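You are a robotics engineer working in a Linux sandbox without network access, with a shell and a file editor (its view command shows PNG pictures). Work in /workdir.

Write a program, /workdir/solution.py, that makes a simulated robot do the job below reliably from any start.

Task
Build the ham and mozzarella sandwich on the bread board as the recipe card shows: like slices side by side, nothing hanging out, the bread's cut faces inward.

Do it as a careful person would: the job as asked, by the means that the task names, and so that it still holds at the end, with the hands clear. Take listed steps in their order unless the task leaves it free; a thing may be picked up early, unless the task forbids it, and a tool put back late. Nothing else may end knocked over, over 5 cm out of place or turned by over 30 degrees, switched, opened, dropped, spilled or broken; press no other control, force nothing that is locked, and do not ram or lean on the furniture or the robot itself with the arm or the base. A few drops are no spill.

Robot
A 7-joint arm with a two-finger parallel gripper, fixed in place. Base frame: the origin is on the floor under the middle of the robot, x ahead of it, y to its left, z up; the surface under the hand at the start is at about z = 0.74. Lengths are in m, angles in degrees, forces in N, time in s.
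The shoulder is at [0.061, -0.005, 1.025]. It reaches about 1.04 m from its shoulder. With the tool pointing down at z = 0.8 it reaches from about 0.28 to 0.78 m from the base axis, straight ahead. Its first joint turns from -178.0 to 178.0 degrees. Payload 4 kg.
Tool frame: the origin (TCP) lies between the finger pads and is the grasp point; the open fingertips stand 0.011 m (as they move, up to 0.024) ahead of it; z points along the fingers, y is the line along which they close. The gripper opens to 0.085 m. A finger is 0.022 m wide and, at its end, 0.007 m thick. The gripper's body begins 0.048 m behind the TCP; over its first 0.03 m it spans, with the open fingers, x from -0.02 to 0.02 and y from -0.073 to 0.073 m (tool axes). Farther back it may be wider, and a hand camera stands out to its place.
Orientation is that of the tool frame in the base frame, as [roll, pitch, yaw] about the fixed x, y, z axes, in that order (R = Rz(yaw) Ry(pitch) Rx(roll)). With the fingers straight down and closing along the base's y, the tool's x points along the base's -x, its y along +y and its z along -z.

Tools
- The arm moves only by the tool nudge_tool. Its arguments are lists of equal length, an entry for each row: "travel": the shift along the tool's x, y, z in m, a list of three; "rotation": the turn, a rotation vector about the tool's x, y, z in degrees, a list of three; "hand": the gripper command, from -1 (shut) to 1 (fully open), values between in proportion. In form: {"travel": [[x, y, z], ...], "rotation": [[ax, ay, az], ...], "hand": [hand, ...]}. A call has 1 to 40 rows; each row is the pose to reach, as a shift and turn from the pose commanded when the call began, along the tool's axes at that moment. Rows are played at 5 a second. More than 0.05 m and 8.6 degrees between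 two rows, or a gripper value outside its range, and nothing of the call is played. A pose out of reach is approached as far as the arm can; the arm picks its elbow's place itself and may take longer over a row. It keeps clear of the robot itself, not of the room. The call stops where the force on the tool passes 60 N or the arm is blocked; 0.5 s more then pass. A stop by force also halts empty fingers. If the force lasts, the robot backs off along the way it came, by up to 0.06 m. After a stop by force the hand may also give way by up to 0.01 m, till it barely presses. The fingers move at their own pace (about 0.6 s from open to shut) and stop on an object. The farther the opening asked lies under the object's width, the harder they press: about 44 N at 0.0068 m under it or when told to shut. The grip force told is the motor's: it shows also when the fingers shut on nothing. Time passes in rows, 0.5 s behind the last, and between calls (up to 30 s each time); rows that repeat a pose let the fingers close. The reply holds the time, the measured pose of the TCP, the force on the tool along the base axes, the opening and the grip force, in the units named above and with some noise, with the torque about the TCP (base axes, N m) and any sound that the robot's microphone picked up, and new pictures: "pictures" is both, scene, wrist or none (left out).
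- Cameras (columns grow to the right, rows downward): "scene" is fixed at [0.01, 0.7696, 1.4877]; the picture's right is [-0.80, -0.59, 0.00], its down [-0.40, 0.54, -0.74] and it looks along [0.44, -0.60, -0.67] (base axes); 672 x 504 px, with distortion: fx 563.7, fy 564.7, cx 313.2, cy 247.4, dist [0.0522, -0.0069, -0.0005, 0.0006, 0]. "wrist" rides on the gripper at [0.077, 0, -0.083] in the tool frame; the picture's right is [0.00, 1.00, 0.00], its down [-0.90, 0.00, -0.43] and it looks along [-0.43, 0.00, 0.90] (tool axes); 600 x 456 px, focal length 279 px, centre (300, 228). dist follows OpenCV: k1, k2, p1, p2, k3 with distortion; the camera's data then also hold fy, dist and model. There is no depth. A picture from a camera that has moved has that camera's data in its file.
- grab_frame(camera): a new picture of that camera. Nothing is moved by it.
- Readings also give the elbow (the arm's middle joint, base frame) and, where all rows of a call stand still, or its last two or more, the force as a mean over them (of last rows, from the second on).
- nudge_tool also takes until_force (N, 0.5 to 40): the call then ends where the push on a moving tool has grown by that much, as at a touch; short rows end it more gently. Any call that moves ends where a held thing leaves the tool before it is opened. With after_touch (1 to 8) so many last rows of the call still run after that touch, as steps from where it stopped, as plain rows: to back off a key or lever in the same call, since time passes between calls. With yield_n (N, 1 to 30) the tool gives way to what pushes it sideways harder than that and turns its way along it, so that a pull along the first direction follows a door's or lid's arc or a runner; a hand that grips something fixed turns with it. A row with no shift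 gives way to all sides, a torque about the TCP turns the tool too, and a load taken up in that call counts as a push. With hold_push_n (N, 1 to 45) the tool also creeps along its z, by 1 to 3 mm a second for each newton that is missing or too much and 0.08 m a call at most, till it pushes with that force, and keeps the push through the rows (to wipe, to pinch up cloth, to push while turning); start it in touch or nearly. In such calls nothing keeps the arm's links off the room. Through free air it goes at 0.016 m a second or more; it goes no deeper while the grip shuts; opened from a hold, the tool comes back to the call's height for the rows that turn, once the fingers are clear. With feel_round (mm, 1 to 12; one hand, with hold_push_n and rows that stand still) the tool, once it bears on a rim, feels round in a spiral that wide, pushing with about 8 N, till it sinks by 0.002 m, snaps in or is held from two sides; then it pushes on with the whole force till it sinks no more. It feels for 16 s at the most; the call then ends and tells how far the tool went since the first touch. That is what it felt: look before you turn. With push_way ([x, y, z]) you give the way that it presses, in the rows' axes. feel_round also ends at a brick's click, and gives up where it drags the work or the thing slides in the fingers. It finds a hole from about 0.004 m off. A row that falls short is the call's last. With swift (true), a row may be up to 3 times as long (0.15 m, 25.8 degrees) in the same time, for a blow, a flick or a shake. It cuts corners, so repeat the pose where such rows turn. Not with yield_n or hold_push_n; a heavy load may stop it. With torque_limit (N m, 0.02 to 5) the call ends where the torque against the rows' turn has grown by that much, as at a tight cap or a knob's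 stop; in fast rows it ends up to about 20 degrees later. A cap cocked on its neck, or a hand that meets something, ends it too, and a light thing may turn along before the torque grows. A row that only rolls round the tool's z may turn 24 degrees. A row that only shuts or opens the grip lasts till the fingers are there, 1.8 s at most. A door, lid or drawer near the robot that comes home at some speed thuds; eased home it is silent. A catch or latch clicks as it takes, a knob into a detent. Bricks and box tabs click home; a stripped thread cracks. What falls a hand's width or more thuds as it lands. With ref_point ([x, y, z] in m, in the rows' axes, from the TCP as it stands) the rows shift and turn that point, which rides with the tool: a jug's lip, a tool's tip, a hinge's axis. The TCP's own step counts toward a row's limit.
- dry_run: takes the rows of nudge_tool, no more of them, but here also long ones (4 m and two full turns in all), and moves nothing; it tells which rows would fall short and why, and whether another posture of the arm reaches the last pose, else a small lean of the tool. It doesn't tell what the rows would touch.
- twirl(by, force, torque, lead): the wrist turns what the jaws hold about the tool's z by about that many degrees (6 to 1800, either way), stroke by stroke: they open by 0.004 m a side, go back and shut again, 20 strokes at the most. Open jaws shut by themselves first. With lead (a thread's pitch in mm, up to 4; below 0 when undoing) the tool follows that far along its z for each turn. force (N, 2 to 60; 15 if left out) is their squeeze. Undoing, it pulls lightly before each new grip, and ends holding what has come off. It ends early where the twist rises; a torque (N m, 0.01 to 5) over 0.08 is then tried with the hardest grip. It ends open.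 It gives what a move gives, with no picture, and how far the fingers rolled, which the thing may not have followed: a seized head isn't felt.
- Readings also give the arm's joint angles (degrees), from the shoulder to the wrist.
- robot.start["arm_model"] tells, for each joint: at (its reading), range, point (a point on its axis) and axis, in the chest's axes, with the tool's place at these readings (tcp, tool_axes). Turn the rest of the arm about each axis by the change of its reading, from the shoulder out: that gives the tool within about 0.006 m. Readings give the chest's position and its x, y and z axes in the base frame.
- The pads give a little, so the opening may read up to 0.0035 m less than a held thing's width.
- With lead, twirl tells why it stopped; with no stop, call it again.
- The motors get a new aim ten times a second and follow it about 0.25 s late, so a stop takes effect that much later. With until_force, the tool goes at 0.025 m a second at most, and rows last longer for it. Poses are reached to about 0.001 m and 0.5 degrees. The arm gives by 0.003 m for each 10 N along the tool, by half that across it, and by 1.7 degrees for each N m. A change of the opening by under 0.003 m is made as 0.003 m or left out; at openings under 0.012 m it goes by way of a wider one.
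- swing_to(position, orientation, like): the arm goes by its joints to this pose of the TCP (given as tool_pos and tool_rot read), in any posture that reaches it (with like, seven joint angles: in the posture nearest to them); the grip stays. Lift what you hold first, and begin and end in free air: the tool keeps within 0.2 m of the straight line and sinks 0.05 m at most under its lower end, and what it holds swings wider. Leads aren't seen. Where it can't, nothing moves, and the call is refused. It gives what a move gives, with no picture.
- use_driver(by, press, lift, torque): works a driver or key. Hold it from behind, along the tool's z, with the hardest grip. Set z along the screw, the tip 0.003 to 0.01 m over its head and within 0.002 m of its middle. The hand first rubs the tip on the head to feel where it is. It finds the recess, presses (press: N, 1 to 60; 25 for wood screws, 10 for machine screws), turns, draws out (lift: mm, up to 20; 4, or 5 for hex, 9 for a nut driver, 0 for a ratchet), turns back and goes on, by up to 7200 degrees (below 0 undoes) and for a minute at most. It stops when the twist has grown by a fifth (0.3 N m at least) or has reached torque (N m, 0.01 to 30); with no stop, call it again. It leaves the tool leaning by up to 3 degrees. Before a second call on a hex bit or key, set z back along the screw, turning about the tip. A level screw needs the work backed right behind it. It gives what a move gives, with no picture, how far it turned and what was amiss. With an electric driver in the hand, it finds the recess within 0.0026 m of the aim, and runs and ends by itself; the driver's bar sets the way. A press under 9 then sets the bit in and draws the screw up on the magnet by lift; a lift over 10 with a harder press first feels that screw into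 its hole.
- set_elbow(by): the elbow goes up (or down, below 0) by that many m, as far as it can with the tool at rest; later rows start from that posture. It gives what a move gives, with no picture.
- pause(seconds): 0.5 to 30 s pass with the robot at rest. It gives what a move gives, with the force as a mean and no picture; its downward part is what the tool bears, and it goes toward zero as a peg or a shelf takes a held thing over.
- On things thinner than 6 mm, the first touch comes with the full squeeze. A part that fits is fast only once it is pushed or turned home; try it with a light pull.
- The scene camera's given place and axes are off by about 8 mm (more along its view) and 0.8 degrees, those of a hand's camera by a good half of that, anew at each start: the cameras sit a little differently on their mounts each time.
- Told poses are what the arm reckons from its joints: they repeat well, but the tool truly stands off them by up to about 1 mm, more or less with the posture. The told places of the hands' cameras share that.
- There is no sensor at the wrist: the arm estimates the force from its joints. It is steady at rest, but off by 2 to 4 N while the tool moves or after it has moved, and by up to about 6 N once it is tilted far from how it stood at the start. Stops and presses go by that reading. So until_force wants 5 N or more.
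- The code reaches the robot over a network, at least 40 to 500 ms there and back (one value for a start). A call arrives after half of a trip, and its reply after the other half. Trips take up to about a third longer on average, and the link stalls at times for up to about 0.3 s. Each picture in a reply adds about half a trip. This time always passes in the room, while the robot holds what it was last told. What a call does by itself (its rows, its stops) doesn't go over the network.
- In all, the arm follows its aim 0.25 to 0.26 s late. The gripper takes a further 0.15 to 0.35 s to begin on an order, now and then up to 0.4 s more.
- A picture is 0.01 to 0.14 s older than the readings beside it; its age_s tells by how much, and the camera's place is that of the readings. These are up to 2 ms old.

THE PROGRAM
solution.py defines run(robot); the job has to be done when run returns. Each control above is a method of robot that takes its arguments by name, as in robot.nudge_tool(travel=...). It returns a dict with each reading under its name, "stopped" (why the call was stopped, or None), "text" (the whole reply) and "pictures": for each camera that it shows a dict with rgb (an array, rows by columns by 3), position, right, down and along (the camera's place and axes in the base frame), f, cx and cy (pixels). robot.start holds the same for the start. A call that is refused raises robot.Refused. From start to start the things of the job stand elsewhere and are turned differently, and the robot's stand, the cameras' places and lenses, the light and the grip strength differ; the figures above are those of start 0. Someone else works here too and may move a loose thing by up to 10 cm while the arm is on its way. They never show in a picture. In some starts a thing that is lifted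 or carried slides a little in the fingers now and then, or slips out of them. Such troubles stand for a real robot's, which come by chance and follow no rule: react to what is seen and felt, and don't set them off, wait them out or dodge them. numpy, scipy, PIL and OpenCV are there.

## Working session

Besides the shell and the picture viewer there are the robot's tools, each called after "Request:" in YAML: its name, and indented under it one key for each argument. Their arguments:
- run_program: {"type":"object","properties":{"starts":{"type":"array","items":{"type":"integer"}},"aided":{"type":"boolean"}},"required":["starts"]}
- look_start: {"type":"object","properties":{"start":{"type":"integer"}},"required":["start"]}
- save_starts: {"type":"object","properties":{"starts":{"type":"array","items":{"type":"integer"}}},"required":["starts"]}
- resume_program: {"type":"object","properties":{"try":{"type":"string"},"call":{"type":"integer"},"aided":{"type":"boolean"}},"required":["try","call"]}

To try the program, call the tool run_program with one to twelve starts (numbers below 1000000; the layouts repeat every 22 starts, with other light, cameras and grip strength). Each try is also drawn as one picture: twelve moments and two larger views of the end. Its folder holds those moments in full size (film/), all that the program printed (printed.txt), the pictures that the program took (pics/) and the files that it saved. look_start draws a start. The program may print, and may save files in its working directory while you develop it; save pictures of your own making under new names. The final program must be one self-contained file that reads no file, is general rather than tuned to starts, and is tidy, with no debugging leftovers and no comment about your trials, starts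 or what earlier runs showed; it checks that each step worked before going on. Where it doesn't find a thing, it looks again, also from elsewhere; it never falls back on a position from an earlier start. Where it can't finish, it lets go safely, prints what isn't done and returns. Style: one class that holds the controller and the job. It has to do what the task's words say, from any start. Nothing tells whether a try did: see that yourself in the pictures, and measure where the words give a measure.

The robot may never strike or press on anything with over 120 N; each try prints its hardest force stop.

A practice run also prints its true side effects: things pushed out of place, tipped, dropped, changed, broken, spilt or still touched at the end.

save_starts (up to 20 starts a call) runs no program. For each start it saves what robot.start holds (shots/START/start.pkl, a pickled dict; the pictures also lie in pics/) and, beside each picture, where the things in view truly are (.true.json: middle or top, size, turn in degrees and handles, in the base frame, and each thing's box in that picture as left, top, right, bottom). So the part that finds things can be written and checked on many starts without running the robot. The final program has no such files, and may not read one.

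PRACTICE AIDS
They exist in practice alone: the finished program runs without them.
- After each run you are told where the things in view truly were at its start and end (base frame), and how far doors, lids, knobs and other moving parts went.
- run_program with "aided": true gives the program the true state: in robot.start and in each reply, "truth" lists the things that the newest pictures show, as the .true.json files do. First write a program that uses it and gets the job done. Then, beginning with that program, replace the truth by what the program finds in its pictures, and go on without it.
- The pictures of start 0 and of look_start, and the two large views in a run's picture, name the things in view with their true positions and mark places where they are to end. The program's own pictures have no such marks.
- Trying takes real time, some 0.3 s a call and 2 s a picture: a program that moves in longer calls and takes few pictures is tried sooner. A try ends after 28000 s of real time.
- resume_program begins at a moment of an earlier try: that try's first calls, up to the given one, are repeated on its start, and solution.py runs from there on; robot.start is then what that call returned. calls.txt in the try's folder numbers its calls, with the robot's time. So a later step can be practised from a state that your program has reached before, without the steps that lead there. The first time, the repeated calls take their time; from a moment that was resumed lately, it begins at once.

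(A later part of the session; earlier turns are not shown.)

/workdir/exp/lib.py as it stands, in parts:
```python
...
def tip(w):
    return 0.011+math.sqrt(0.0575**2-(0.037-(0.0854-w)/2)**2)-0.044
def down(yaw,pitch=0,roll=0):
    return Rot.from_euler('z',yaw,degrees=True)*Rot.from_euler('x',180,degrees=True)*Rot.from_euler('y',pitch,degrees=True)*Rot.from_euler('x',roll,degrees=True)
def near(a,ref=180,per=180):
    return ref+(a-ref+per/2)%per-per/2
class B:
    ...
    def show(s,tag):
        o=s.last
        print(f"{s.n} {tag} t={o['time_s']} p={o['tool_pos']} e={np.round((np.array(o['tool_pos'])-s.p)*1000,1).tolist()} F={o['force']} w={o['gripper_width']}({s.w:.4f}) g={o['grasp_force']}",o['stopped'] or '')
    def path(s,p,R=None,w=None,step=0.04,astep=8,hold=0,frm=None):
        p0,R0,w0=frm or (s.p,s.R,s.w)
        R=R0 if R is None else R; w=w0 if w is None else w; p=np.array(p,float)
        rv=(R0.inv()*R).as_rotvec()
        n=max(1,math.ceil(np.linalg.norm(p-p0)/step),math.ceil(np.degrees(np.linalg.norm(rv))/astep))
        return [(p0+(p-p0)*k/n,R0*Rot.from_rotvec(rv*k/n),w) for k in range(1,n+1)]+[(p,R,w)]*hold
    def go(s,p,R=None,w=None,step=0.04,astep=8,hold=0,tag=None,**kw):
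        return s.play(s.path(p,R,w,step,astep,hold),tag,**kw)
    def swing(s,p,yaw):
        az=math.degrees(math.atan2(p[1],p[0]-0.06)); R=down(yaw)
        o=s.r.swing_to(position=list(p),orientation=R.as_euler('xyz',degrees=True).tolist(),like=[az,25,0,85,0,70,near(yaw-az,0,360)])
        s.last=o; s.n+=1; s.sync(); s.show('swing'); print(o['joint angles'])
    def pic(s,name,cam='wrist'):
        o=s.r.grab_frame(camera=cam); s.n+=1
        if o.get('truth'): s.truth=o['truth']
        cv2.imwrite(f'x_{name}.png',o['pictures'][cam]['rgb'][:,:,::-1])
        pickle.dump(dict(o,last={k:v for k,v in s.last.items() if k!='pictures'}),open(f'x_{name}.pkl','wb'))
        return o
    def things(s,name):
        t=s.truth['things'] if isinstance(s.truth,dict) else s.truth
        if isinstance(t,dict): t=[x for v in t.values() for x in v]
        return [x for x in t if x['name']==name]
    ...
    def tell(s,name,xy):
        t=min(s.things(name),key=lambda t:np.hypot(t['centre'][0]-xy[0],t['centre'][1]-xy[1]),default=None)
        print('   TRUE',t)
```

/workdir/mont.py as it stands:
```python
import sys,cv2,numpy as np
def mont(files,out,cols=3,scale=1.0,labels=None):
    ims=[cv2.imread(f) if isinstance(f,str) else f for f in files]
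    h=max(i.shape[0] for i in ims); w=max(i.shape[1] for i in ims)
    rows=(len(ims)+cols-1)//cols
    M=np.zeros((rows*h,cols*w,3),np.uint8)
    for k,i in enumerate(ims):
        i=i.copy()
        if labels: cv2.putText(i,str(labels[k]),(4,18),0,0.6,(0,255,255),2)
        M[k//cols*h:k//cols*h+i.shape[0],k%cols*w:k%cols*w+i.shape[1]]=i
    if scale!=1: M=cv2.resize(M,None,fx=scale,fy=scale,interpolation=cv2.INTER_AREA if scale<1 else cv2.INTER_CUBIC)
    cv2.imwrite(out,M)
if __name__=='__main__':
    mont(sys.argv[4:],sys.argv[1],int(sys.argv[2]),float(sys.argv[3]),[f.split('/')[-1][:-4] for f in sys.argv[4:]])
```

```bash
cd /workdir; cat > crop.py <<'E'
import sys,glob,cv2,os
from mont import mont
# usage: crop.py rundir pattern cols [x0 y0 x1 y1] [scale]
d,pat,cols=sys.argv[1],sys.argv[2],int(sys.argv[3])
x0,y0,x1,y1=map(int,sys.argv[4:8]) if len(sys.argv)>7 else (150,130,450,400)
sc=float(sys.argv[8]) if len(sys.argv)>8 else 1
fs=sorted(glob.glob(os.path.join(d,pat)))
mont([cv2.imread(f)[y0:y1,x0:x1] for f in fs],'my/a.png',cols,sc,[os.path.basename(f)[:-4].replace('x_','') for f in fs])
E
d=$(ls -d runs/* | tail -1); cat $d/printed.txt | cut -c1-330| sed 's/t=.*\] e=/e=/; s/.corners.: .*.top_z/top_z/'; python3 crop.py $d 'x_*.png' 6
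```

```text
1 swing e=[0.0, 0.0, 0.0] F=[1.2, 0.0, 1.4] w=0.0853(0.0850) g=0.1 
[-4.6, 32.8, -7.2, 90.3, 4.9, 57.2, 85.7]
3 h0 down e=[0.4, 0.7, 1.6] F=[0.8, 1.9, 3.0] w=0.0305(0.0300) g=0.0 
5 shut e=[0.2, 0.7, 1.8] F=[2.1, 0.4, 2.8] w=0.0025(0.0000) g=44.2 
7 lift e=[0.2, 0.6, -0.3] F=[2.6, 0.1, -0.2] w=0.0025(0.0000) g=43.4 
   TRUE {'name': 'ham slice', 'centre': [0.581, -0.043, 0.797], top_z': 0.813, 'own_corners': [[0.577, -0.01, 0.779], [0.563, -0.071, 0.781], [0.59, -0.077, 0.798], [0.603, -0.017, 0.795]], 'lies_open': 0.48}
9 carry e=[-1.3, 0.4, 1.2] F=[1.4, -1.0, 1.1] w=0.0025(0.0000) g=43.8 
10 set e=[-0.8, 0.3, 1.4] F=[1.5, 0.1, 2.4] w=0.0025(0.0000) g=43.8 
12 open e=[-0.8, 0.3, 1.0] F=[-0.2, -1.0, 1.8] w=0.03(0.0300) g=0.1 
   TRUE {'name': 'ham slice', 'centre': [0.497, 0.149, 0.76], top_z': 0.77, 'own_corners': [[0.482, 0.187, 0.757], [0.464, 0.126, 0.757], [0.517, 0.114, 0.757], [0.528, 0.167, 0.762]], 'lies_open': 0.96}
   aim [0.498 0.149] 79.2157021324374
17 h1 down e=[0.3, 0.4, 0.1] F=[-0.2, 0.5, 1.5] w=0.07(0.0700) g=0.8 
19 shut e=[0.8, 0.3, 0.4] F=[1.0, 0.7, 2.0] w=0.0333(0.0350) g=0.1 
21 lift e=[0.5, 0.3, -0.3] F=[0.0, -0.9, 1.7] w=0.0365(0.0350) g=0.1 
   TRUE {'name': 'ham slice', 'centre': [0.563, -0.149, 0.745], top_z': 0.745, 'own_corners': [[0.541, -0.112, 0.745], [0.531, -0.175, 0.745], [0.584, -0.185, 0.745], [0.597, -0.122, 0.745]], 'lies_open': 1.0}
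23 carry e=[-1.2, 0.4, 0.4] F=[2.1, -0.5, 0.0] w=0.0365(0.0350) g=0.0 
24 set e=[-1.2, 0.9, 0.8] F=[-0.3, 1.1, 0.7] w=0.0365(0.0350) g=0.1 
26 open e=[-0.9, 0.8, 0.9] F=[-0.3, 1.2, 1.1] w=0.07(0.0700) g=0.1 
   TRUE {'name': 'ham slice', 'centre': [0.497, 0.149, 0.76], top_z': 0.77, 'own_corners': [[0.482, 0.187, 0.757], [0.464, 0.126, 0.757], [0.517, 0.114, 0.757], [0.528, 0.167, 0.762]], 'lies_open': 0.96}
   aim [0.578 0.149] 80.09581678702611
31 k0 down e=[0.2, 1.2, 0.1] F=[-0.6, -1.5, 0.5] w=0.042(0.0420) g=0.0 
33 shut e=[0.2, 1.0, -0.1] F=[0.5, -1.2, -0.2] w=0.0127(0.0140) g=0.0 
35 lift e=[0.4, 1.0, -0.4] F=[3.0, -0.8, 0.1] w=0.0127(0.0140) g=0.1 
   TRUE {'name': 'rocket leaf', 'centre': [0.652, -0.057, 0.816], top_z': 0.825, 'own_corners': [[0.649, -0.031, 0.815], [0.64, -0.078, 0.813], [0.655, -0.082, 0.813], [0.663, -0.034, 0.814]], 'lies_open': 0.68}
37 carry e=[-0.9, -0.1, 1.2] F=[0.2, 0.5, 0.2] w=0.0127(0.0140) g=0.1 
38 set e=[-1.6, 0.0, 1.0] F=[0.1, 1.4, 1.8] w=0.0127(0.0140) g=0.1 
40 open e=[-1.5, -0.2, 1.2] F=[0.8, 1.4, 2.1] w=0.0415(0.0420) g=0.2 
   TRUE {'name': 'rocket leaf', 'centre': [0.498, 0.279, 0.761], top_z': 0.767, 'own_corners': [[0.492, 0.305, 0.76], [0.482, 0.257, 0.759], [0.504, 0.252, 0.759], [0.513, 0.301, 0.76]], 'lies_open': 1.0}
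   aim [0.498 0.279] 79.15969454566942
45 k1 down e=[0.9, 0.7, 1.3] F=[-1.1, 1.2, 5.6] w=0.0295(0.0300) g=0.3 
47 shut e=[1.3, 0.4, 2.3] F=[0.0, 0.0, 5.7] w=0.0025(0.0000) g=43.7 
49 lift e=[0.6, 0.5, -0.4] F=[1.9, -0.1, 1.2] w=0.0025(0.0000) g=43.9 
   TRUE {'name': 'rocket leaf', 'centre': [0.632, -0.162, 0.804], top_z': 0.819, 'own_corners': [[0.62, -0.151, 0.799], [0.621, -0.174, 0.797], [0.646, -0.17, 0.8], [0.644, -0.156, 0.798]], 'lies_open': 0.59}
51 carry e=[-1.4, 0.2, 0.9] F=[1.2, 0.1, 0.8] w=0.0025(0.0000) g=43.4 
52 set e=[-2.1, 0.5, 1.6] F=[0.7, -0.1, 2.0] w=0.0025(0.0000) g=43.5 
54 open e=[-1.8, 0.5, 1.3] F=[0.2, 1.8, 1.3] w=0.03(0.0300) g=0.0 
   TRUE {'name': 'rocket leaf', 'centre': [0.578, 0.279, 0.76], top_z': 0.772, 'own_corners': [[0.568, 0.3, 0.757], [0.565, 0.262, 0.758], [0.59, 0.261, 0.758], [0.593, 0.294, 0.757]], 'lies_open': 0.96}
   aim [0.578 0.279] 79.38034472384487
```

View /workdir/my/a.png

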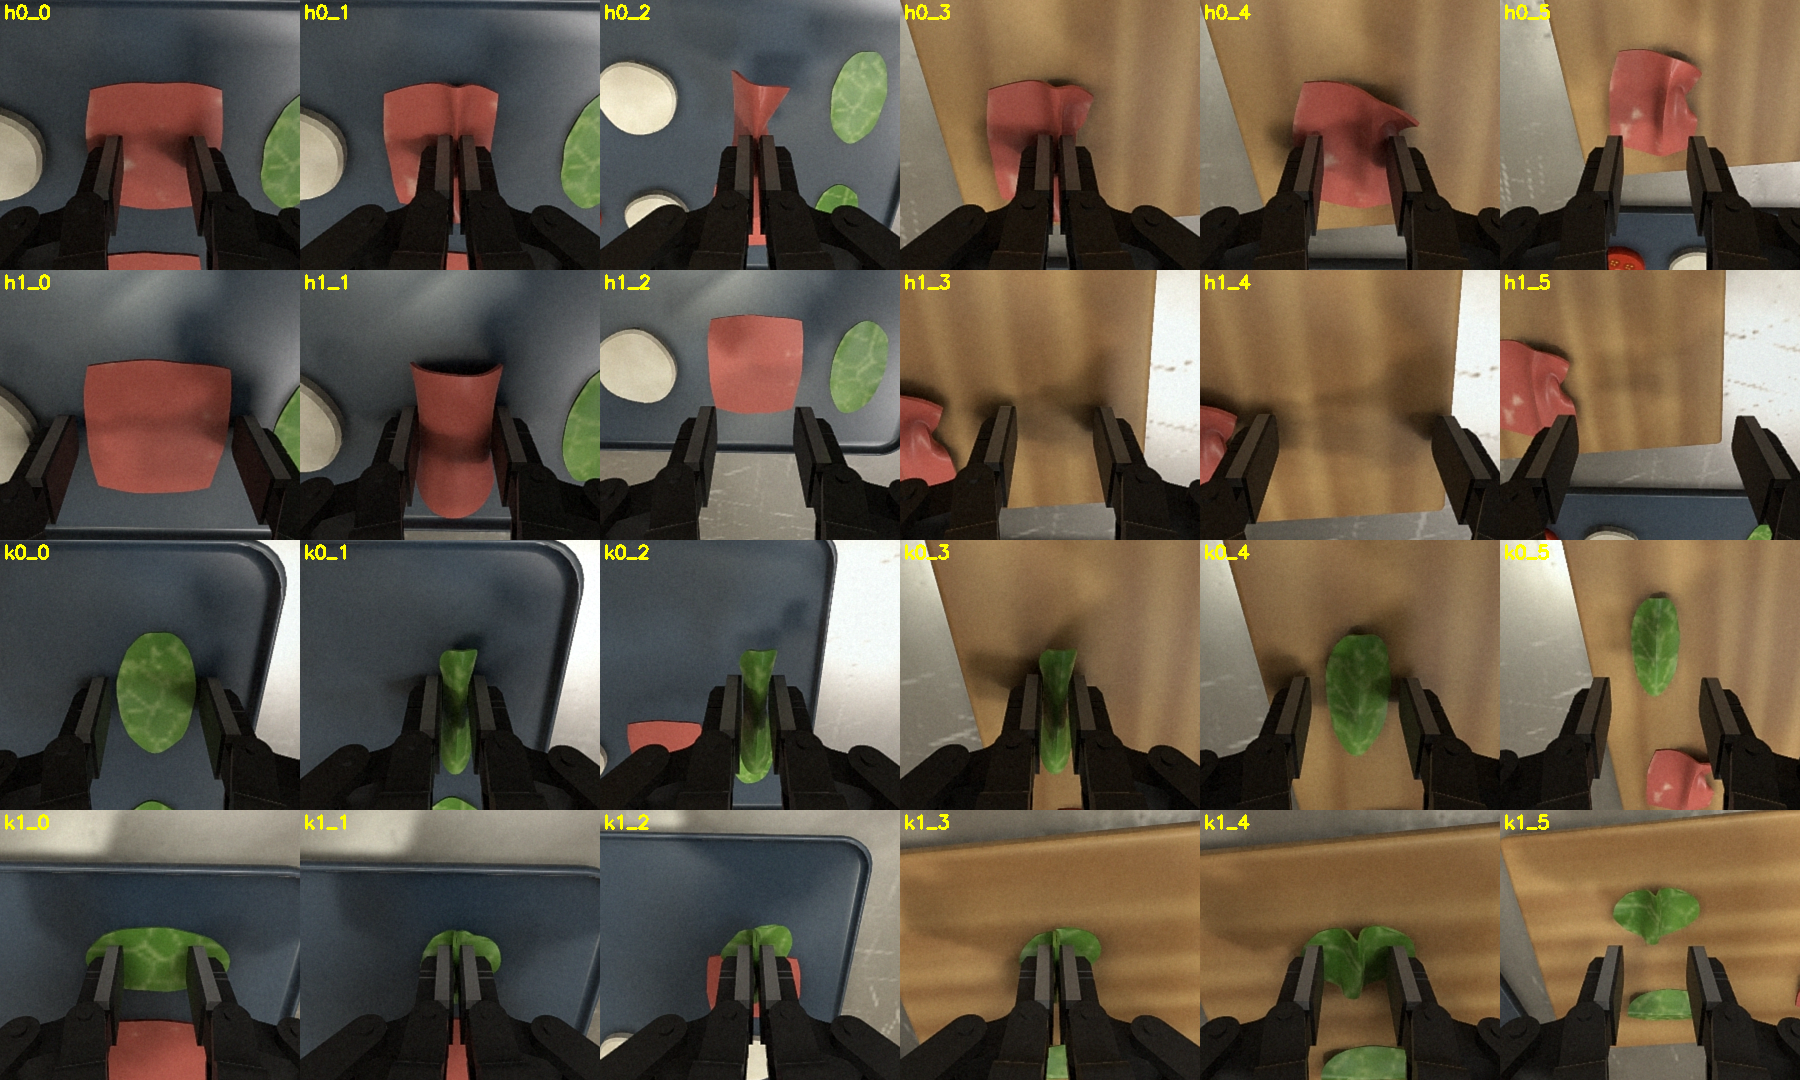

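```bash
cd /workdir
cat > exp/e3.py <<'E'
def run(robot):
    b=B(robot)
    T={n:b.things(n) for n in ['roll bottom','roll top','courgette slice','tomato slice','mozzarella slice','bread board']}
    b.swing([0.5,0.3,0.9],90)
    for n,zt,w0,ws,tilt in [('roll bottom',0.7515,0.072,[0.061,0.060,0.059,0.058,0.057,0.056,0.055,0.054,0.052],0),('roll top',0.7455,0.072,[0.061,0.060,0.059,0.058,0.057,0.056,0.055,0.054,0.052],0),('mozzarella slice',0.7452,0.066,[0.052,0.050,0.048,0.046,0.044,0.042,0.040],0),('tomato slice',0.7452,0.066,[0.051,0.050,0.049,0.048,0.047,0.046],0),('courgette slice',0.7452,0.062,[0.049,0.048,0.047,0.046,0.045],30)]:
        t=T[n][0]; c=np.array(t['centre']); yaw=near(t['yaw'],90) if n[0] in 'rc' else 90
        R=down(yaw,tilt)
        def P(w,up=0): 
            q=np.array([c[0],c[1],zt+up+0.011*math.sin(math.radians(tilt))]); return q-R.apply([0,0,tip(w)])
        b.go(P(w0,0.05),R,w=w0,hold=1)
        b.go(P(ws[2]),step=0.015,hold=1,tag=n)
        for w in ws:
            o=b.go(P(ws[2]),w=w,hold=4,tag=f'   {w}')
            if o['grasp_force']>3.0 or w==ws[-1]: break
            b.go(P(ws[2]),w=w0,hold=1)
        b.pic(n.replace(' ','_')+'0')
        b.go(P(ws[2],0.04),step=0.01,hold=2,tag='lift'); b.pic(n.replace(' ','_')+'1'); b.tell(n,c)
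        b.go(P(ws[2]),step=0.01,hold=1,tag='back')
        b.go(P(ws[2]),w=w0,hold=3)
        b.go(P(w0,0.06))
    print('.'*1500)
E
cat exp/lib.py exp/e3.py > solution.py
```

```text
(no output)
```

Request:
run_program:
  starts: [0]
  aided: true

```text
start 0: the program ran to its end; ended at 164 s after 98 calls; force stops 0; side effects: none; picture: runs/006_start0/film.png
truly, at the start (base frame, m): roll bottom middle [0.453, 0.522, 0.753], turned -83.0 degrees; courgette slice middle [0.622, 0.543, 0.747], turned -83.0 degrees; tomato slice middle [0.435, -0.015, 0.748], turned -51.0 degrees; tomato slice middle [0.415, -0.121, 0.748], turned -1.0 degrees; mozzarella slice middle [0.506, -0.028, 0.749]; mozzarella slice middle [0.487, -0.134, 0.749]; ham slice middle [0.583, -0.043, 0.745], its own corners [[0.562, -0.006, 0.745], [0.55, -0.069, 0.745], [0.604, -0.08, 0.745], [0.616, -0.016, 0.745]], 100% lying open; ham slice middle [0.562, -0.149, 0.745], its own corners [[0.541, -0.112, 0.745], [0.53, -0.175, 0.745], [0.583, -0.185, 0.745], [0.596, -0.122, 0.745]], 100% lying open; rocket leaf middle [0.651, -0.056, 0.745], its own corners [[0.643, -0.03, 0.745], [0.634, -0.077, 0.745], [0.66, -0.083, 0.745], [0.669, -0.034, 0.745]], 100% lying open; rocket leaf middle [0.631, -0.162, 0.745], its own corners [[0.623, -0.135, 0.746], [0.614, -0.183, 0.746], [0.639, -0.188, 0.746], [0.649, -0.14, 0.746]], 100% lying open; roll top middle [0.537, 0.533, 0.756], turned -83.0 degrees; bread board middle [0.538, 0.229, 0.748], turned 86.0 degrees; blue platter middle [0.536, -0.089, 0.745], turned -101.0 degrees
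truly, at the end (base frame, m): roll bottom middle [0.453, 0.523, 0.753], turned -83.0 degrees; courgette slice middle [0.62, 0.543, 0.747], turned -83.0 degrees; tomato slice middle [0.432, -0.016, 0.748], turned -45.0 degrees; tomato slice middle [0.421, -0.12, 0.748], turned -1.0 degrees; mozzarella slice middle [0.512, -0.029, 0.749]; mozzarella slice middle [0.493, -0.135, 0.749]; ham slice middle [0.59, -0.045, 0.745], its own corners [[0.57, -0.008, 0.745], [0.557, -0.07, 0.745], [0.611, -0.082, 0.745], [0.624, -0.018, 0.745]], 100% lying open; ham slice middle [0.569, -0.15, 0.745], its own corners [[0.548, -0.113, 0.745], [0.535, -0.176, 0.745], [0.589, -0.187, 0.745], [0.603, -0.124, 0.745]], 100% lying open; rocket leaf middle [0.659, -0.059, 0.745], its own corners [[0.651, -0.032, 0.745], [0.642, -0.08, 0.745], [0.667, -0.086, 0.745], [0.677, -0.037, 0.745]], 100% lying open; rocket leaf middle [0.638, -0.165, 0.745], its own corners [[0.63, -0.138, 0.746], [0.62, -0.186, 0.746], [0.645, -0.191, 0.746], [0.656, -0.143, 0.746]], 100% lying open; roll top middle [0.537, 0.532, 0.756], turned -83.0 degrees; bread board middle [0.538, 0.229, 0.748], turned 86.0 degrees; blue platter middle [0.557, 0.535, 0.745], turned -83.0 degrees; recipe card middle [0.859, 0.201, 0.873], turned -88.0 degrees
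-0.0147, 0.7702] e=[-0.6, 0.3, 3.7] F=[-0.5, 2.5, 13.4] w=0.0467(0.0460) g=3.1 
85 courgette slice t=145.2 p=[0.6214, 0.5322, 0.7687] e=[-1.9, -0.0, -0.8] F=[1.1, -0.2, 0.8] w=0.062(0.0620) g=0.1 
86    0.049 t=147.2 p=[0.6213, 0.5322, 0.7686] e=[-2.0, -0.0, -0.9] F=[1.2, 0.0, 0.8] w=0.0493(0.0490) g=0.0 
88    0.048 t=150.5 p=[0.6213, 0.5322, 0.7686] e=[-2.0, -0.0, -0.9] F=[1.1, 0.1, 0.7] w=0.048(0.0480) g=0.0 
90    0.047 t=153.7 p=[0.6214, 0.5321, 0.7686] e=[-1.9, -0.1, -0.9] F=[1.2, -0.1, 0.8] w=0.0473(0.0470) g=0.5 
92    0.046 t=157.2 p=[0.6213, 0.5321, 0.7689] e=[-2.0, -0.1, -0.6] F=[1.0, 0.0, 1.3] w=0.046(0.0460) g=5.0 
94 lift t=159.3 p=[0.6219, 0.5324, 0.8087] e=[-1.4, 0.2, -0.8] F=[0.3, 0.8, 0.4] w=0.046(0.0460) g=5.2 
   TRUE {'name': 'courgette slice', 'centre': [0.621, 0.543, 0.787], 'size': [0.13, 0.048, 0.007], 'yaw': -83.0, 'tilt': 0, 'foot_top_z': [0.784, 0.791]}
96 back t=161.2 p=[0.6218, 0.5324, 0.7687] e=[-1.5, 0.2, -0.8] F=[-0.6, 0.5, 0.6] w=0.046(0.0460) g=4.6 
.........................................................................................................................................................................................................................................................................................................................................................................................................................................................................................................................................................................................................................................................................................................................................................................................................................................................................................................................................................................................................................................................................................................................................................................................................................................................................................................................................................................................................................................................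...................................................................................................
```

```bash
cd /workdir; d=$(ls -d runs/* | tail -1); cat $d/printed.txt | grep -v '^\.\.\.' | cut -c1-330| sed 's/t=.*\] e=/e=/; s/.corners.: .*.top_z/top_z/'; python3 crop.py $d 'x_*.png' 5 120 0 480 456
```

```text
1 swing e=[0.0, 0.0, 0.0] F=[0.4, 0.4, 0.6] w=0.0853(0.0850) g=0.1 
[36.8, 37.4, 4.3, 81.1, -2.7, 61.7, 57.6]
3 roll bottom e=[-1.4, 0.1, 1.1] F=[1.2, -0.1, -0.7] w=0.072(0.0720) g=0.1 
4    0.061 e=[-1.5, 0.1, 1.1] F=[1.2, -0.2, -0.7] w=0.0612(0.0610) g=0.1 
6    0.06 e=[-1.5, 0.1, 1.1] F=[1.2, -0.1, -0.5] w=0.06(0.0600) g=0.1 
8    0.059 e=[-1.5, 0.1, 1.2] F=[1.1, -0.1, -0.7] w=0.0592(0.0590) g=0.4 
10    0.058 e=[0.0, 0.0, 0.0] F=[1.5, 0.1, -1.0] w=0.0595(0.0580) g=0.0 stopped in row 5: the held thing left the tool; the commanded pose is now the measured one
12    0.057 e=[0.3, 0.0, -0.0] F=[1.2, 0.5, -0.7] w=0.0565(0.0570) g=0.6 
14    0.056 e=[0.4, 0.0, 0.3] F=[1.3, 0.5, -0.7] w=0.0565(0.0560) g=0.6 
16    0.055 e=[0.4, 0.0, 0.7] F=[1.2, 0.2, 0.6] w=0.0545(0.0550) g=2.1 
18    0.054 e=[0.4, -0.1, 1.1] F=[0.9, 0.0, 1.1] w=0.0532(0.0540) g=3.1 
20 lift e=[0.3, -0.4, 0.6] F=[0.7, -1.0, -0.7] w=0.0532(0.0540) g=1.7 
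   TRUE {'name': 'roll bottom', 'centre': [0.453, 0.523, 0.793], 'size': [0.144, 0.06, 0.018], 'yaw': -83.0, 'tilt': 0, 'foot_top_z': [0.783, 0.802]}
22 back e=[0.3, 0.0, 0.8] F=[-0.4, -1.5, 3.4] w=0.0532(0.0540) g=2.5 
26 roll top e=[-0.3, -0.1, -0.2] F=[1.2, 0.8, 0.7] w=0.072(0.0720) g=0.1 
27    0.061 e=[-0.3, -0.1, -0.3] F=[1.3, 0.7, 0.8] w=0.0607(0.0610) g=0.0 
29    0.06 e=[-0.3, -0.1, -0.2] F=[1.3, 0.7, 0.8] w=0.06(0.0600) g=0.1 
31    0.059 e=[-0.3, -0.2, -0.2] F=[1.2, 0.8, 0.7] w=0.0587(0.0590) g=0.1 
33    0.058 e=[-0.2, -0.1, -0.2] F=[1.3, 0.7, 0.9] w=0.0585(0.0580) g=0.6 
35    0.057 e=[-0.2, -0.2, -0.1] F=[1.3, 0.7, 1.1] w=0.0575(0.0570) g=1.1 
37    0.056 e=[0.0, 0.0, 0.0] F=[0.5, 0.8, 0.4] w=0.0565(0.0560) g=0.4 stopped in row 5: the held thing left the tool; the commanded pose is now the measured one
39    0.055 e=[0.6, 0.2, 0.8] F=[1.0, 0.9, 3.6] w=0.0535(0.0550) g=2.1 
41    0.054 e=[0.3, 0.1, 0.6] F=[0.5, 0.8, 0.4] w=0.0527(0.0540) g=2.0 
43    0.052 e=[0.4, -0.1, 0.6] F=[0.5, 1.1, 0.3] w=0.052(0.0520) g=2.8 
45 lift e=[0.3, -0.5, 0.3] F=[1.5, 0.7, 0.0] w=0.052(0.0520) g=1.9 
   TRUE {'name': 'roll top', 'centre': [0.537, 0.532, 0.796], 'size': [0.144, 0.06, 0.025], 'yaw': -83.0, 'tilt': 0, 'foot_top_z': [0.784, 0.809]}
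47 back e=[0.1, -0.6, 0.4] F=[1.5, 1.5, 0.1] w=0.052(0.0520) g=2.4 
51 mozzarella slice e=[-0.1, -0.4, 0.6] F=[2.2, 0.1, 1.9] w=0.0665(0.0660) g=0.0 
52    0.052 e=[-0.2, -0.4, 0.7] F=[2.4, 0.0, 1.7] w=0.0525(0.0520) g=0.0 
54    0.05 e=[-0.1, -0.4, 0.9] F=[2.4, 0.1, 2.1] w=0.0508(0.0500) g=0.6 
56    0.048 e=[-0.4, -0.1, 1.4] F=[2.3, 0.1, 2.6] w=0.0485(0.0480) g=2.4 
58    0.046 e=[0.0, -0.1, 1.3] F=[2.5, 0.1, 2.4] w=0.0455(0.0460) g=5.5 
60 lift e=[0.3, -0.3, 0.8] F=[1.0, -0.5, 2.1] w=0.0447(0.0460) g=2.1 
   TRUE {'name': 'mozzarella slice', 'centre': [0.505, -0.028, 0.782], top_z': 0.79}
62 back e=[0.0, -0.2, 2.9] F=[1.1, 1.4, 5.9] w=0.0455(0.0460) g=5.5 
66 tomato slice e=[-0.6, -0.2, 0.4] F=[-0.8, 0.0, 0.8] w=0.0665(0.0660) g=0.1 
67    0.051 e=[-0.6, -0.1, 0.4] F=[-0.2, 0.6, -0.3] w=0.0512(0.0510) g=0.1 
69    0.05 e=[-0.7, -0.2, 0.4] F=[-0.6, 0.0, 1.5] w=0.0505(0.0500) g=0.1 
71    0.049 e=[-0.8, -0.2, 0.4] F=[-1.3, 0.8, -0.3] w=0.0493(0.0490) g=0.0 
73    0.048 e=[-0.2, -0.1, 0.4] F=[0.3, 1.2, 1.3] w=0.0485(0.0480) g=0.9 
75    0.047 e=[0.0, 0.0, 0.0] F=[1.2, 1.6, 4.0] w=0.0475(0.0470) g=0.6 stopped in row 5: the held thing left the tool; the commanded pose is now the measured one
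77    0.046 e=[-3.4, 0.5, 4.2] F=[-3.6, 1.3, 15.2] w=0.0473(0.0460) g=4.6 
79 lift e=[-1.4, 0.1, -1.1] F=[1.5, 1.2, 0.8] w=0.046(0.0460) g=0.1 
   TRUE {'name': 'tomato slice', 'centre': [0.432, -0.016, 0.748], 'size': [0.05, 0.05, 0.008], 'yaw': -45.0, 'tilt': 0, 'foot_top_z': [0.743, 0.752]}
81 back e=[-0.6, 0.3, 3.7] F=[-0.5, 2.5, 13.4] w=0.0467(0.0460) g=3.1 
85 courgette slice e=[-1.9, -0.0, -0.8] F=[1.1, -0.2, 0.8] w=0.062(0.0620) g=0.1 
86    0.049 e=[-2.0, -0.0, -0.9] F=[1.2, 0.0, 0.8] w=0.0493(0.0490) g=0.0 
88    0.048 e=[-2.0, -0.0, -0.9] F=[1.1, 0.1, 0.7] w=0.048(0.0480) g=0.0 
90    0.047 e=[-1.9, -0.1, -0.9] F=[1.2, -0.1, 0.8] w=0.0473(0.0470) g=0.5 
92    0.046 e=[-2.0, -0.1, -0.6] F=[1.0, 0.0, 1.3] w=0.046(0.0460) g=5.0 
94 lift e=[-1.4, 0.2, -0.8] F=[0.3, 0.8, 0.4] w=0.046(0.0460) g=5.2 
   TRUE {'name': 'courgette slice', 'centre': [0.621, 0.543, 0.787], 'size': [0.13, 0.048, 0.007], 'yaw': -83.0, 'tilt': 0, 'foot_top_z': [0.784, 0.791]}
96 back e=[-1.5, 0.2, -0.8] F=[-0.6, 0.5, 0.6] w=0.046(0.0460) g=4.6 
```

View /workdir/my/a.png

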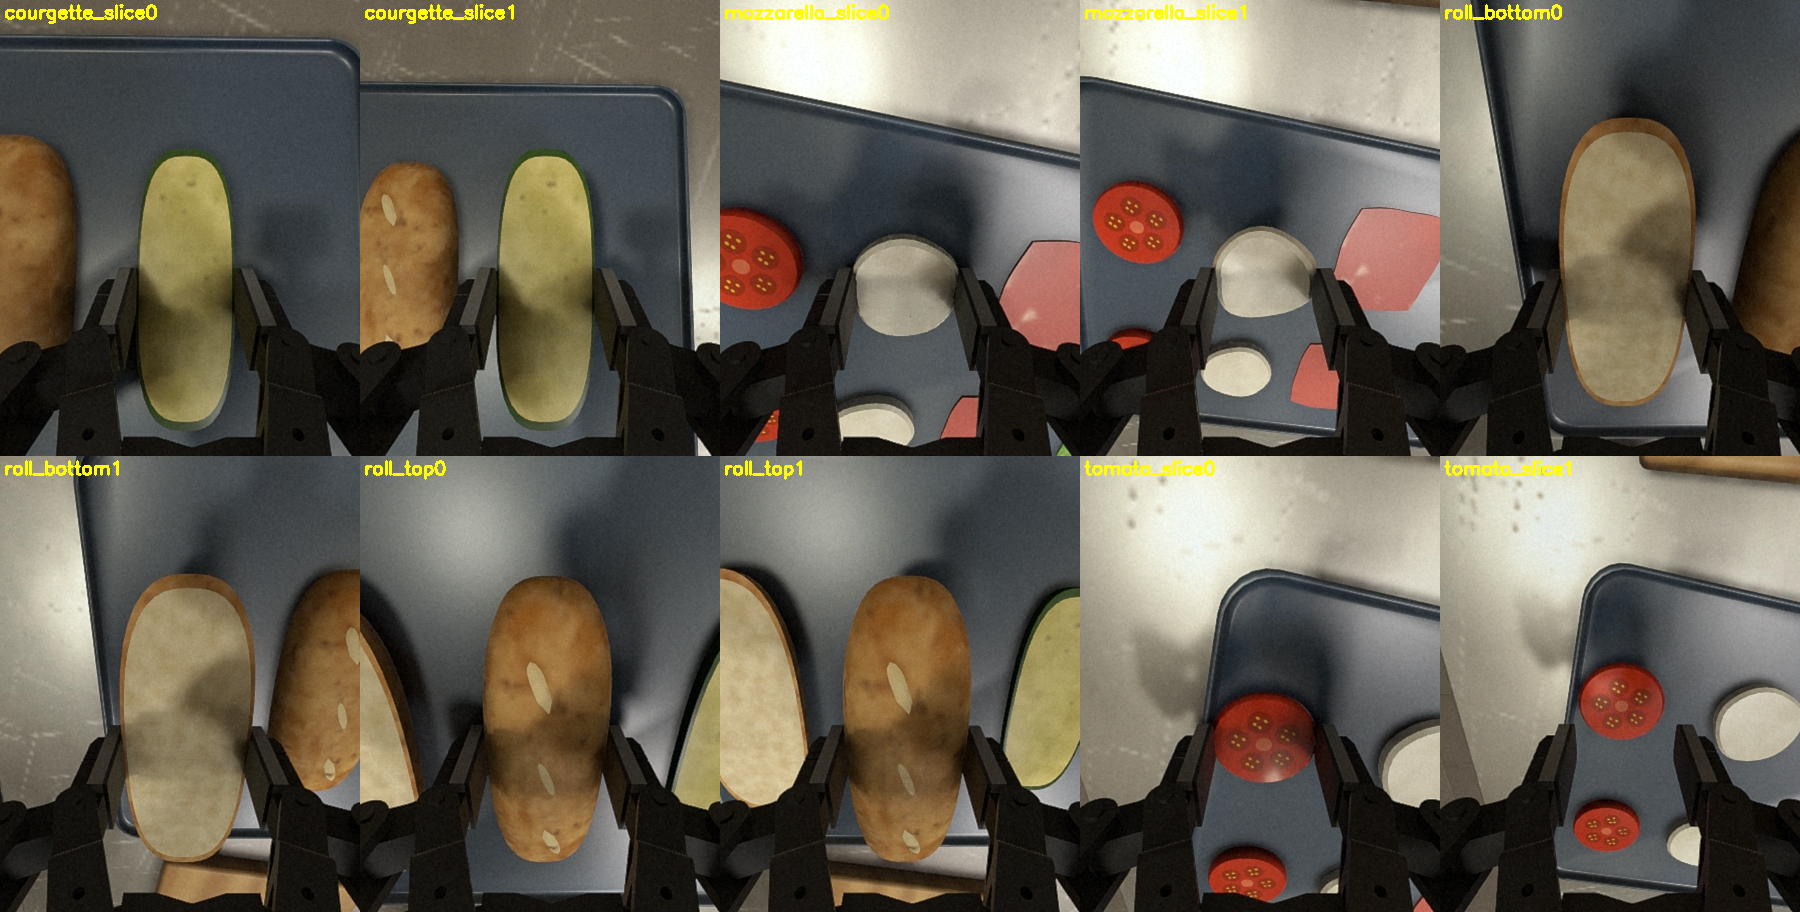

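```bash
cd /workdir
cat >> exp/lib.py <<'E'
    def exact(s,p,R=None,w=None,tag=None,**kw):
        p=np.array(p,float); s.go(p,R,w,hold=1,**kw)
        e=np.array(s.last['tool_pos'])-p
        if np.abs(e).max()>0.0006 and np.abs(e).max()<0.005: s.go(p-e,hold=1)
        if tag: s.show(tag); print('      err',np.round((np.array(s.last['tool_pos'])-p)*1000,1))
        return s.p-p
def P(c,zt,w,R):
    sag=0.011*abs(R.apply([1,0,0])[2])
    return np.array([c[0],c[1],zt+sag])-R.apply([0,0,tip(w)])
def tilt_for(c,zt,yaw):
    for a in range(0,60,2):
        for t in (a,-a):
            R=down(yaw,t)
            if np.linalg.norm(np.array([c[0],c[1],zt])-R.apply([0,0,0.33])-[0.06,0,1.025])<0.722: return t
E
cat > exp/e4.py <<'E'
def run(robot):
    b=B(robot)
    T={n:b.things(n) for n in ['roll bottom','roll top','courgette slice','tomato slice','mozzarella slice','bread board']}
    bd=np.array(T['bread board'][0]['centre'][:2]); by=near(T['bread board'][0]['yaw'],30); u=np.array([math.cos(math.radians(by)),math.sin(math.radians(by))])
    b.swing([0.5,0.3,0.9],90)
    for n,k,zt,w0,w1,zp,off in [('roll bottom',0,0.7515,0.072,0.053,0.756,0),('courgette slice',0,0.7452,0.062,0.046,0.774,0),('tomato slice',0,0.7452,0.064,0.0465,0.781,0.0265),('tomato slice',1,0.7452,0.064,0.0465,0.781,-0.0265),('mozzarella slice',0,0.7452,0.064,0.047,0.789,0.0275),('mozzarella slice',1,0.7452,0.064,0.047,0.789,-0.0275)]:
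        t=T[n][k]; c=np.array(t['centre']); yaw=near(t['yaw'],90) if n[0] in 'rc' else -11
        tilt=tilt_for(c,zt,yaw); R=down(yaw,tilt)
        b.go(P(c,0.82,w1,R),R,w=w0)
        d=b.exact(P(c,zt+0.015,w1,R))
        b.go(P(c,zt,w1,R)+d,step=0.01,hold=1)
        b.go(b.p,w=w1,hold=4,tag=n+' grip')
        b.go(P(c,0.83,w1,R),step=0.02,tag='lift')
        q=bd+u*off; R=down(by,tilt); z=zp+zt-0.744+0.0005
        b.go(P(q,0.83,w1,R),R,step=0.035)
        d=b.exact(P(q,z+0.015,w1,R),step=0.02)
        b.pic(f'{n[:6]}{k}_0')
        b.go(P(q,z,w1,R)+d,step=0.005,hold=1,tag='set')
        b.go(b.p,w=w0,hold=2)
        b.go(P(q,0.84,w1,R),step=0.02); b.pic(f'{n[:6]}{k}_1'); b.tell(n,q); print('  aim',q,by)
    b.go([0.56,0.05,0.93],down(90),pictures='both',tag='end')
    print('.'*1500)
E
cat exp/lib.py exp/e4.py > solution.py
```

```text
(no output)
```

Request:
run_program:
  starts: [0]
  aided: true

```text
start 0: the program ran to its end; ended at 128 s after 78 calls; force stops 0; side effects: none; picture: runs/007_start0/film.png
truly, at the start (base frame, m): roll bottom middle [0.453, 0.522, 0.753], turned -83.0 degrees; courgette slice middle [0.622, 0.543, 0.747], turned -83.0 degrees; tomato slice middle [0.435, -0.015, 0.748], turned -51.0 degrees; tomato slice middle [0.415, -0.121, 0.748], turned -1.0 degrees; mozzarella slice middle [0.506, -0.028, 0.749]; mozzarella slice middle [0.487, -0.134, 0.749]; ham slice middle [0.583, -0.043, 0.745], its own corners [[0.562, -0.006, 0.745], [0.55, -0.069, 0.745], [0.604, -0.08, 0.745], [0.616, -0.016, 0.745]], 100% lying open; ham slice middle [0.562, -0.149, 0.745], its own corners [[0.541, -0.112, 0.745], [0.53, -0.175, 0.745], [0.583, -0.185, 0.745], [0.596, -0.122, 0.745]], 100% lying open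; rocket leaf middle [0.651, -0.056, 0.745], its own corners [[0.643, -0.03, 0.745], [0.634, -0.077, 0.745], [0.66, -0.083, 0.745], [0.669, -0.034, 0.745]], 100% lying open; rocket leaf middle [0.631, -0.162, 0.745], its own corners [[0.623, -0.135, 0.746], [0.614, -0.183, 0.746], [0.639, -0.188, 0.746], [0.649, -0.14, 0.746]], 100% lying open; roll top middle [0.537, 0.533, 0.756], turned -83.0 degrees; bread board middle [0.538, 0.229, 0.748], turned 86.0 degrees; blue platter middle [0.536, -0.089, 0.745], turned -101.0 degrees
truly, at the end (base frame, m): roll bottom middle [0.543, 0.231, 0.765], turned -90.0 degrees; courgette slice middle [0.543, 0.231, 0.778], turned -90.0 degrees; tomato slice middle [0.544, 0.259, 0.785], turned 48.0 degrees; tomato slice middle [0.528, 0.191, 0.785], turned 83.0 degrees; mozzarella slice middle [0.54, 0.256, 0.794]; mozzarella slice middle [0.537, 0.201, 0.794]; ham slice middle [0.583, -0.043, 0.745], its own corners [[0.562, -0.006, 0.745], [0.55, -0.069, 0.745], [0.604, -0.08, 0.745], [0.616, -0.016, 0.745]], 100% lying open; ham slice middle [0.562, -0.149, 0.745], its own corners [[0.541, -0.112, 0.745], [0.53, -0.175, 0.745], [0.583, -0.185, 0.745], [0.596, -0.122, 0.745]], 100% lying open; rocket leaf middle [0.651, -0.056, 0.745], its own corners [[0.643, -0.03, 0.745], [0.634, -0.077, 0.745], [0.66, -0.083, 0.745], [0.669, -0.034, 0.745]], 100% lying open; rocket leaf middle [0.631, -0.162, 0.745], its own corners [[0.623, -0.135, 0.746], [0.614, -0.183, 0.746], [0.639, -0.188, 0.746], [0.649, -0.14, 0.746]], 100% lying open; roll top middle [0.537, 0.533, 0.756], turned -83.0 degrees; bread board middle [0.538, 0.229, 0.748], turned 86.0 degrees; blue platter middle [0.536, -0.089, 0.745], turned -101.0 degrees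; recipe card middle [0.859, 0.201, 0.873], turned -88.0 degrees
(0.0470) g=2.3 
62 set t=102.2 p=[0.5401, 0.2562, 0.8137] e=[0.2, -0.2, 1.3] F=[1.0, 0.3, 2.4] w=0.0475(0.0470) g=3.6 
   TRUE {'name': 'mozzarella slice', 'centre': [0.54, 0.256, 0.794], 'corners': [[0.521, 0.24, 0.794], [0.56, 0.24, 0.796], [0.56, 0.272, 0.794], [0.525, 0.279, 0.796]], 'top_z': 0.798}
  aim [0.5399183  0.25643301] 86.0
69 mozzarella slice grip t=114.2 p=[0.4872, -0.1341, 0.7674] e=[0.2, -0.1, 0.5] F=[1.1, -0.4, 1.7] w=0.0465(0.0470) g=4.5 
70 lift t=115.8 p=[0.4868, -0.1347, 0.8518] e=[-0.2, -0.7, 0.1] F=[1.4, -1.1, -0.3] w=0.046(0.0470) g=2.6 
74 set t=122.5 p=[0.5363, 0.201, 0.8138] e=[0.2, -0.6, 1.4] F=[0.9, 1.0, 0.7] w=0.0465(0.0470) g=4.3 
   TRUE {'name': 'mozzarella slice', 'centre': [0.537, 0.201, 0.794], 'corners': [[0.518, 0.185, 0.794], [0.548, 0.177, 0.794], [0.56, 0.213, 0.794], [0.524, 0.223, 0.796]], 'top_z': 0.798}
  aim [0.5360817  0.20156699] 86.0
78 end t=127.6 p=[0.5599, 0.05, 0.9304] e=[-0.1, -0.0, 0.4] F=[0.2, 0.5, 0.1] w=0.0645(0.0640) g=0.0 
........................................................................................................................................................................................................................................................................................................................................................................................................................................................................................................................................................................................................................................................................................................................................................................................................................................................................................................................................................................................................................................................................................................................................................................................................................................................................................................................................................................................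....................................................................................................................................................................
```

```bash
cd /workdir; d=$(ls -d runs/* | tail -1); cat $d/printed.txt | grep -v '^\.\.\.' | cut -c1-200| sed 's/t=.*\] e=/e=/; s/.corners.: .*.top_z/top_z/'; tail -2 $d/calls.txt; python3 crop.py $d 'x_*.png' 6 150 60 450 440
```

```text
1 swing e=[0.0, 0.0, 0.0] F=[0.5, 1.0, 0.7] w=0.0853(0.0850) g=0.1 
[36.2, 37.4, 3.4, 80.9, -2.3, 61.9, 57.8]
6 roll bottom grip e=[1.9, 1.5, 1.1] F=[2.2, -0.5, 1.0] w=0.054(0.0530) g=2.1 
7 lift e=[1.6, -0.2, 0.4] F=[0.5, 1.0, -0.4] w=0.054(0.0530) g=1.5 
11 set e=[0.8, 0.5, -0.3] F=[2.1, 0.6, -0.3] w=0.054(0.0530) g=1.9 
   TRUE {'name': 'roll bottom', 'centre': [0.539, 0.229, 0.765], 'size': [0.144, 0.06, 0.018], 'yaw': -94.0, 'tilt': 0, 'foot_top_z': [0.756, 0.774]}
  aim [0.538 0.229] 86.0
19 courgette slice grip e=[1.6, 0.6, 1.2] F=[0.7, 0.8, 1.1] w=0.0465(0.0460) g=2.3 
20 lift e=[1.7, -0.2, 0.4] F=[1.2, 0.1, 0.3] w=0.0465(0.0460) g=2.5 
24 set e=[0.8, 0.5, -0.2] F=[0.4, -1.9, 1.6] w=0.0465(0.0460) g=2.4 
   TRUE {'name': 'courgette slice', 'centre': [0.539, 0.229, 0.778], 'size': [0.13, 0.048, 0.007], 'yaw': -94.0, 'tilt': 0, 'foot_top_z': [0.774, 0.781]}
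  aim [0.538 0.229] 86.0
32 tomato slice grip e=[-0.3, 0.9, -1.3] F=[-0.4, 0.2, 2.5] w=0.0467(0.0465) g=0.9 
33 lift e=[-0.2, 0.9, -0.7] F=[0.8, 1.1, -1.5] w=0.0467(0.0465) g=0.9 
37 set e=[0.9, 0.5, 0.3] F=[0.5, -0.5, 0.7] w=0.0467(0.0465) g=0.8 
   TRUE {'name': 'tomato slice', 'centre': [0.541, 0.257, 0.785], 'size': [0.05, 0.05, 0.008], 'yaw': 44.0, 'tilt': 0, 'foot_top_z': [0.781, 0.789]}
  aim [0.53984855 0.25543545] 86.0
45 tomato slice grip e=[-0.2, 1.2, -1.7] F=[1.5, 1.1, 2.0] w=0.0473(0.0465) g=1.1 
46 lift e=[-0.3, 0.7, -1.9] F=[0.7, -1.3, -1.4] w=0.0467(0.0465) g=0.8 
50 set e=[0.1, -0.1, -0.1] F=[1.6, 0.1, 0.6] w=0.0467(0.0465) g=0.2 
   TRUE {'name': 'tomato slice', 'centre': [0.528, 0.191, 0.785], 'size': [0.05, 0.05, 0.008], 'yaw': 83.0, 'tilt': 0, 'foot_top_z': [0.781, 0.789]}
  aim [0.53615145 0.20256455] 86.0
57 mozzarella slice grip e=[-0.2, -0.7, 0.6] F=[2.4, -2.0, 0.8] w=0.0475(0.0470) g=3.1 
58 lift e=[-0.4, -0.3, 0.7] F=[1.2, 0.4, 1.2] w=0.0473(0.0470) g=2.3 
62 set e=[0.2, -0.2, 1.3] F=[1.0, 0.3, 2.4] w=0.0475(0.0470) g=3.6 
   TRUE {'name': 'mozzarella slice', 'centre': [0.54, 0.256, 0.794], top_z': 0.798}
  aim [0.5399183  0.25643301] 86.0
69 mozzarella slice grip e=[0.2, -0.1, 0.5] F=[1.1, -0.4, 1.7] w=0.0465(0.0470) g=4.5 
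70 lift e=[-0.2, -0.7, 0.1] F=[1.4, -1.1, -0.3] w=0.046(0.0470) g=2.6 
74 set e=[0.2, -0.6, 1.4] F=[0.9, 1.0, 0.7] w=0.0465(0.0470) g=4.3 
   TRUE {'name': 'mozzarella slice', 'centre': [0.537, 0.201, 0.794], top_z': 0.798}
  aim [0.5360817  0.20156699] 86.0
78 end e=[-0.1, -0.0, 0.4] F=[0.2, 0.5, 0.1] w=0.0645(0.0640) g=0.0 
77 126.0 s grab_frame
78 127.6 s nudge_tool
```

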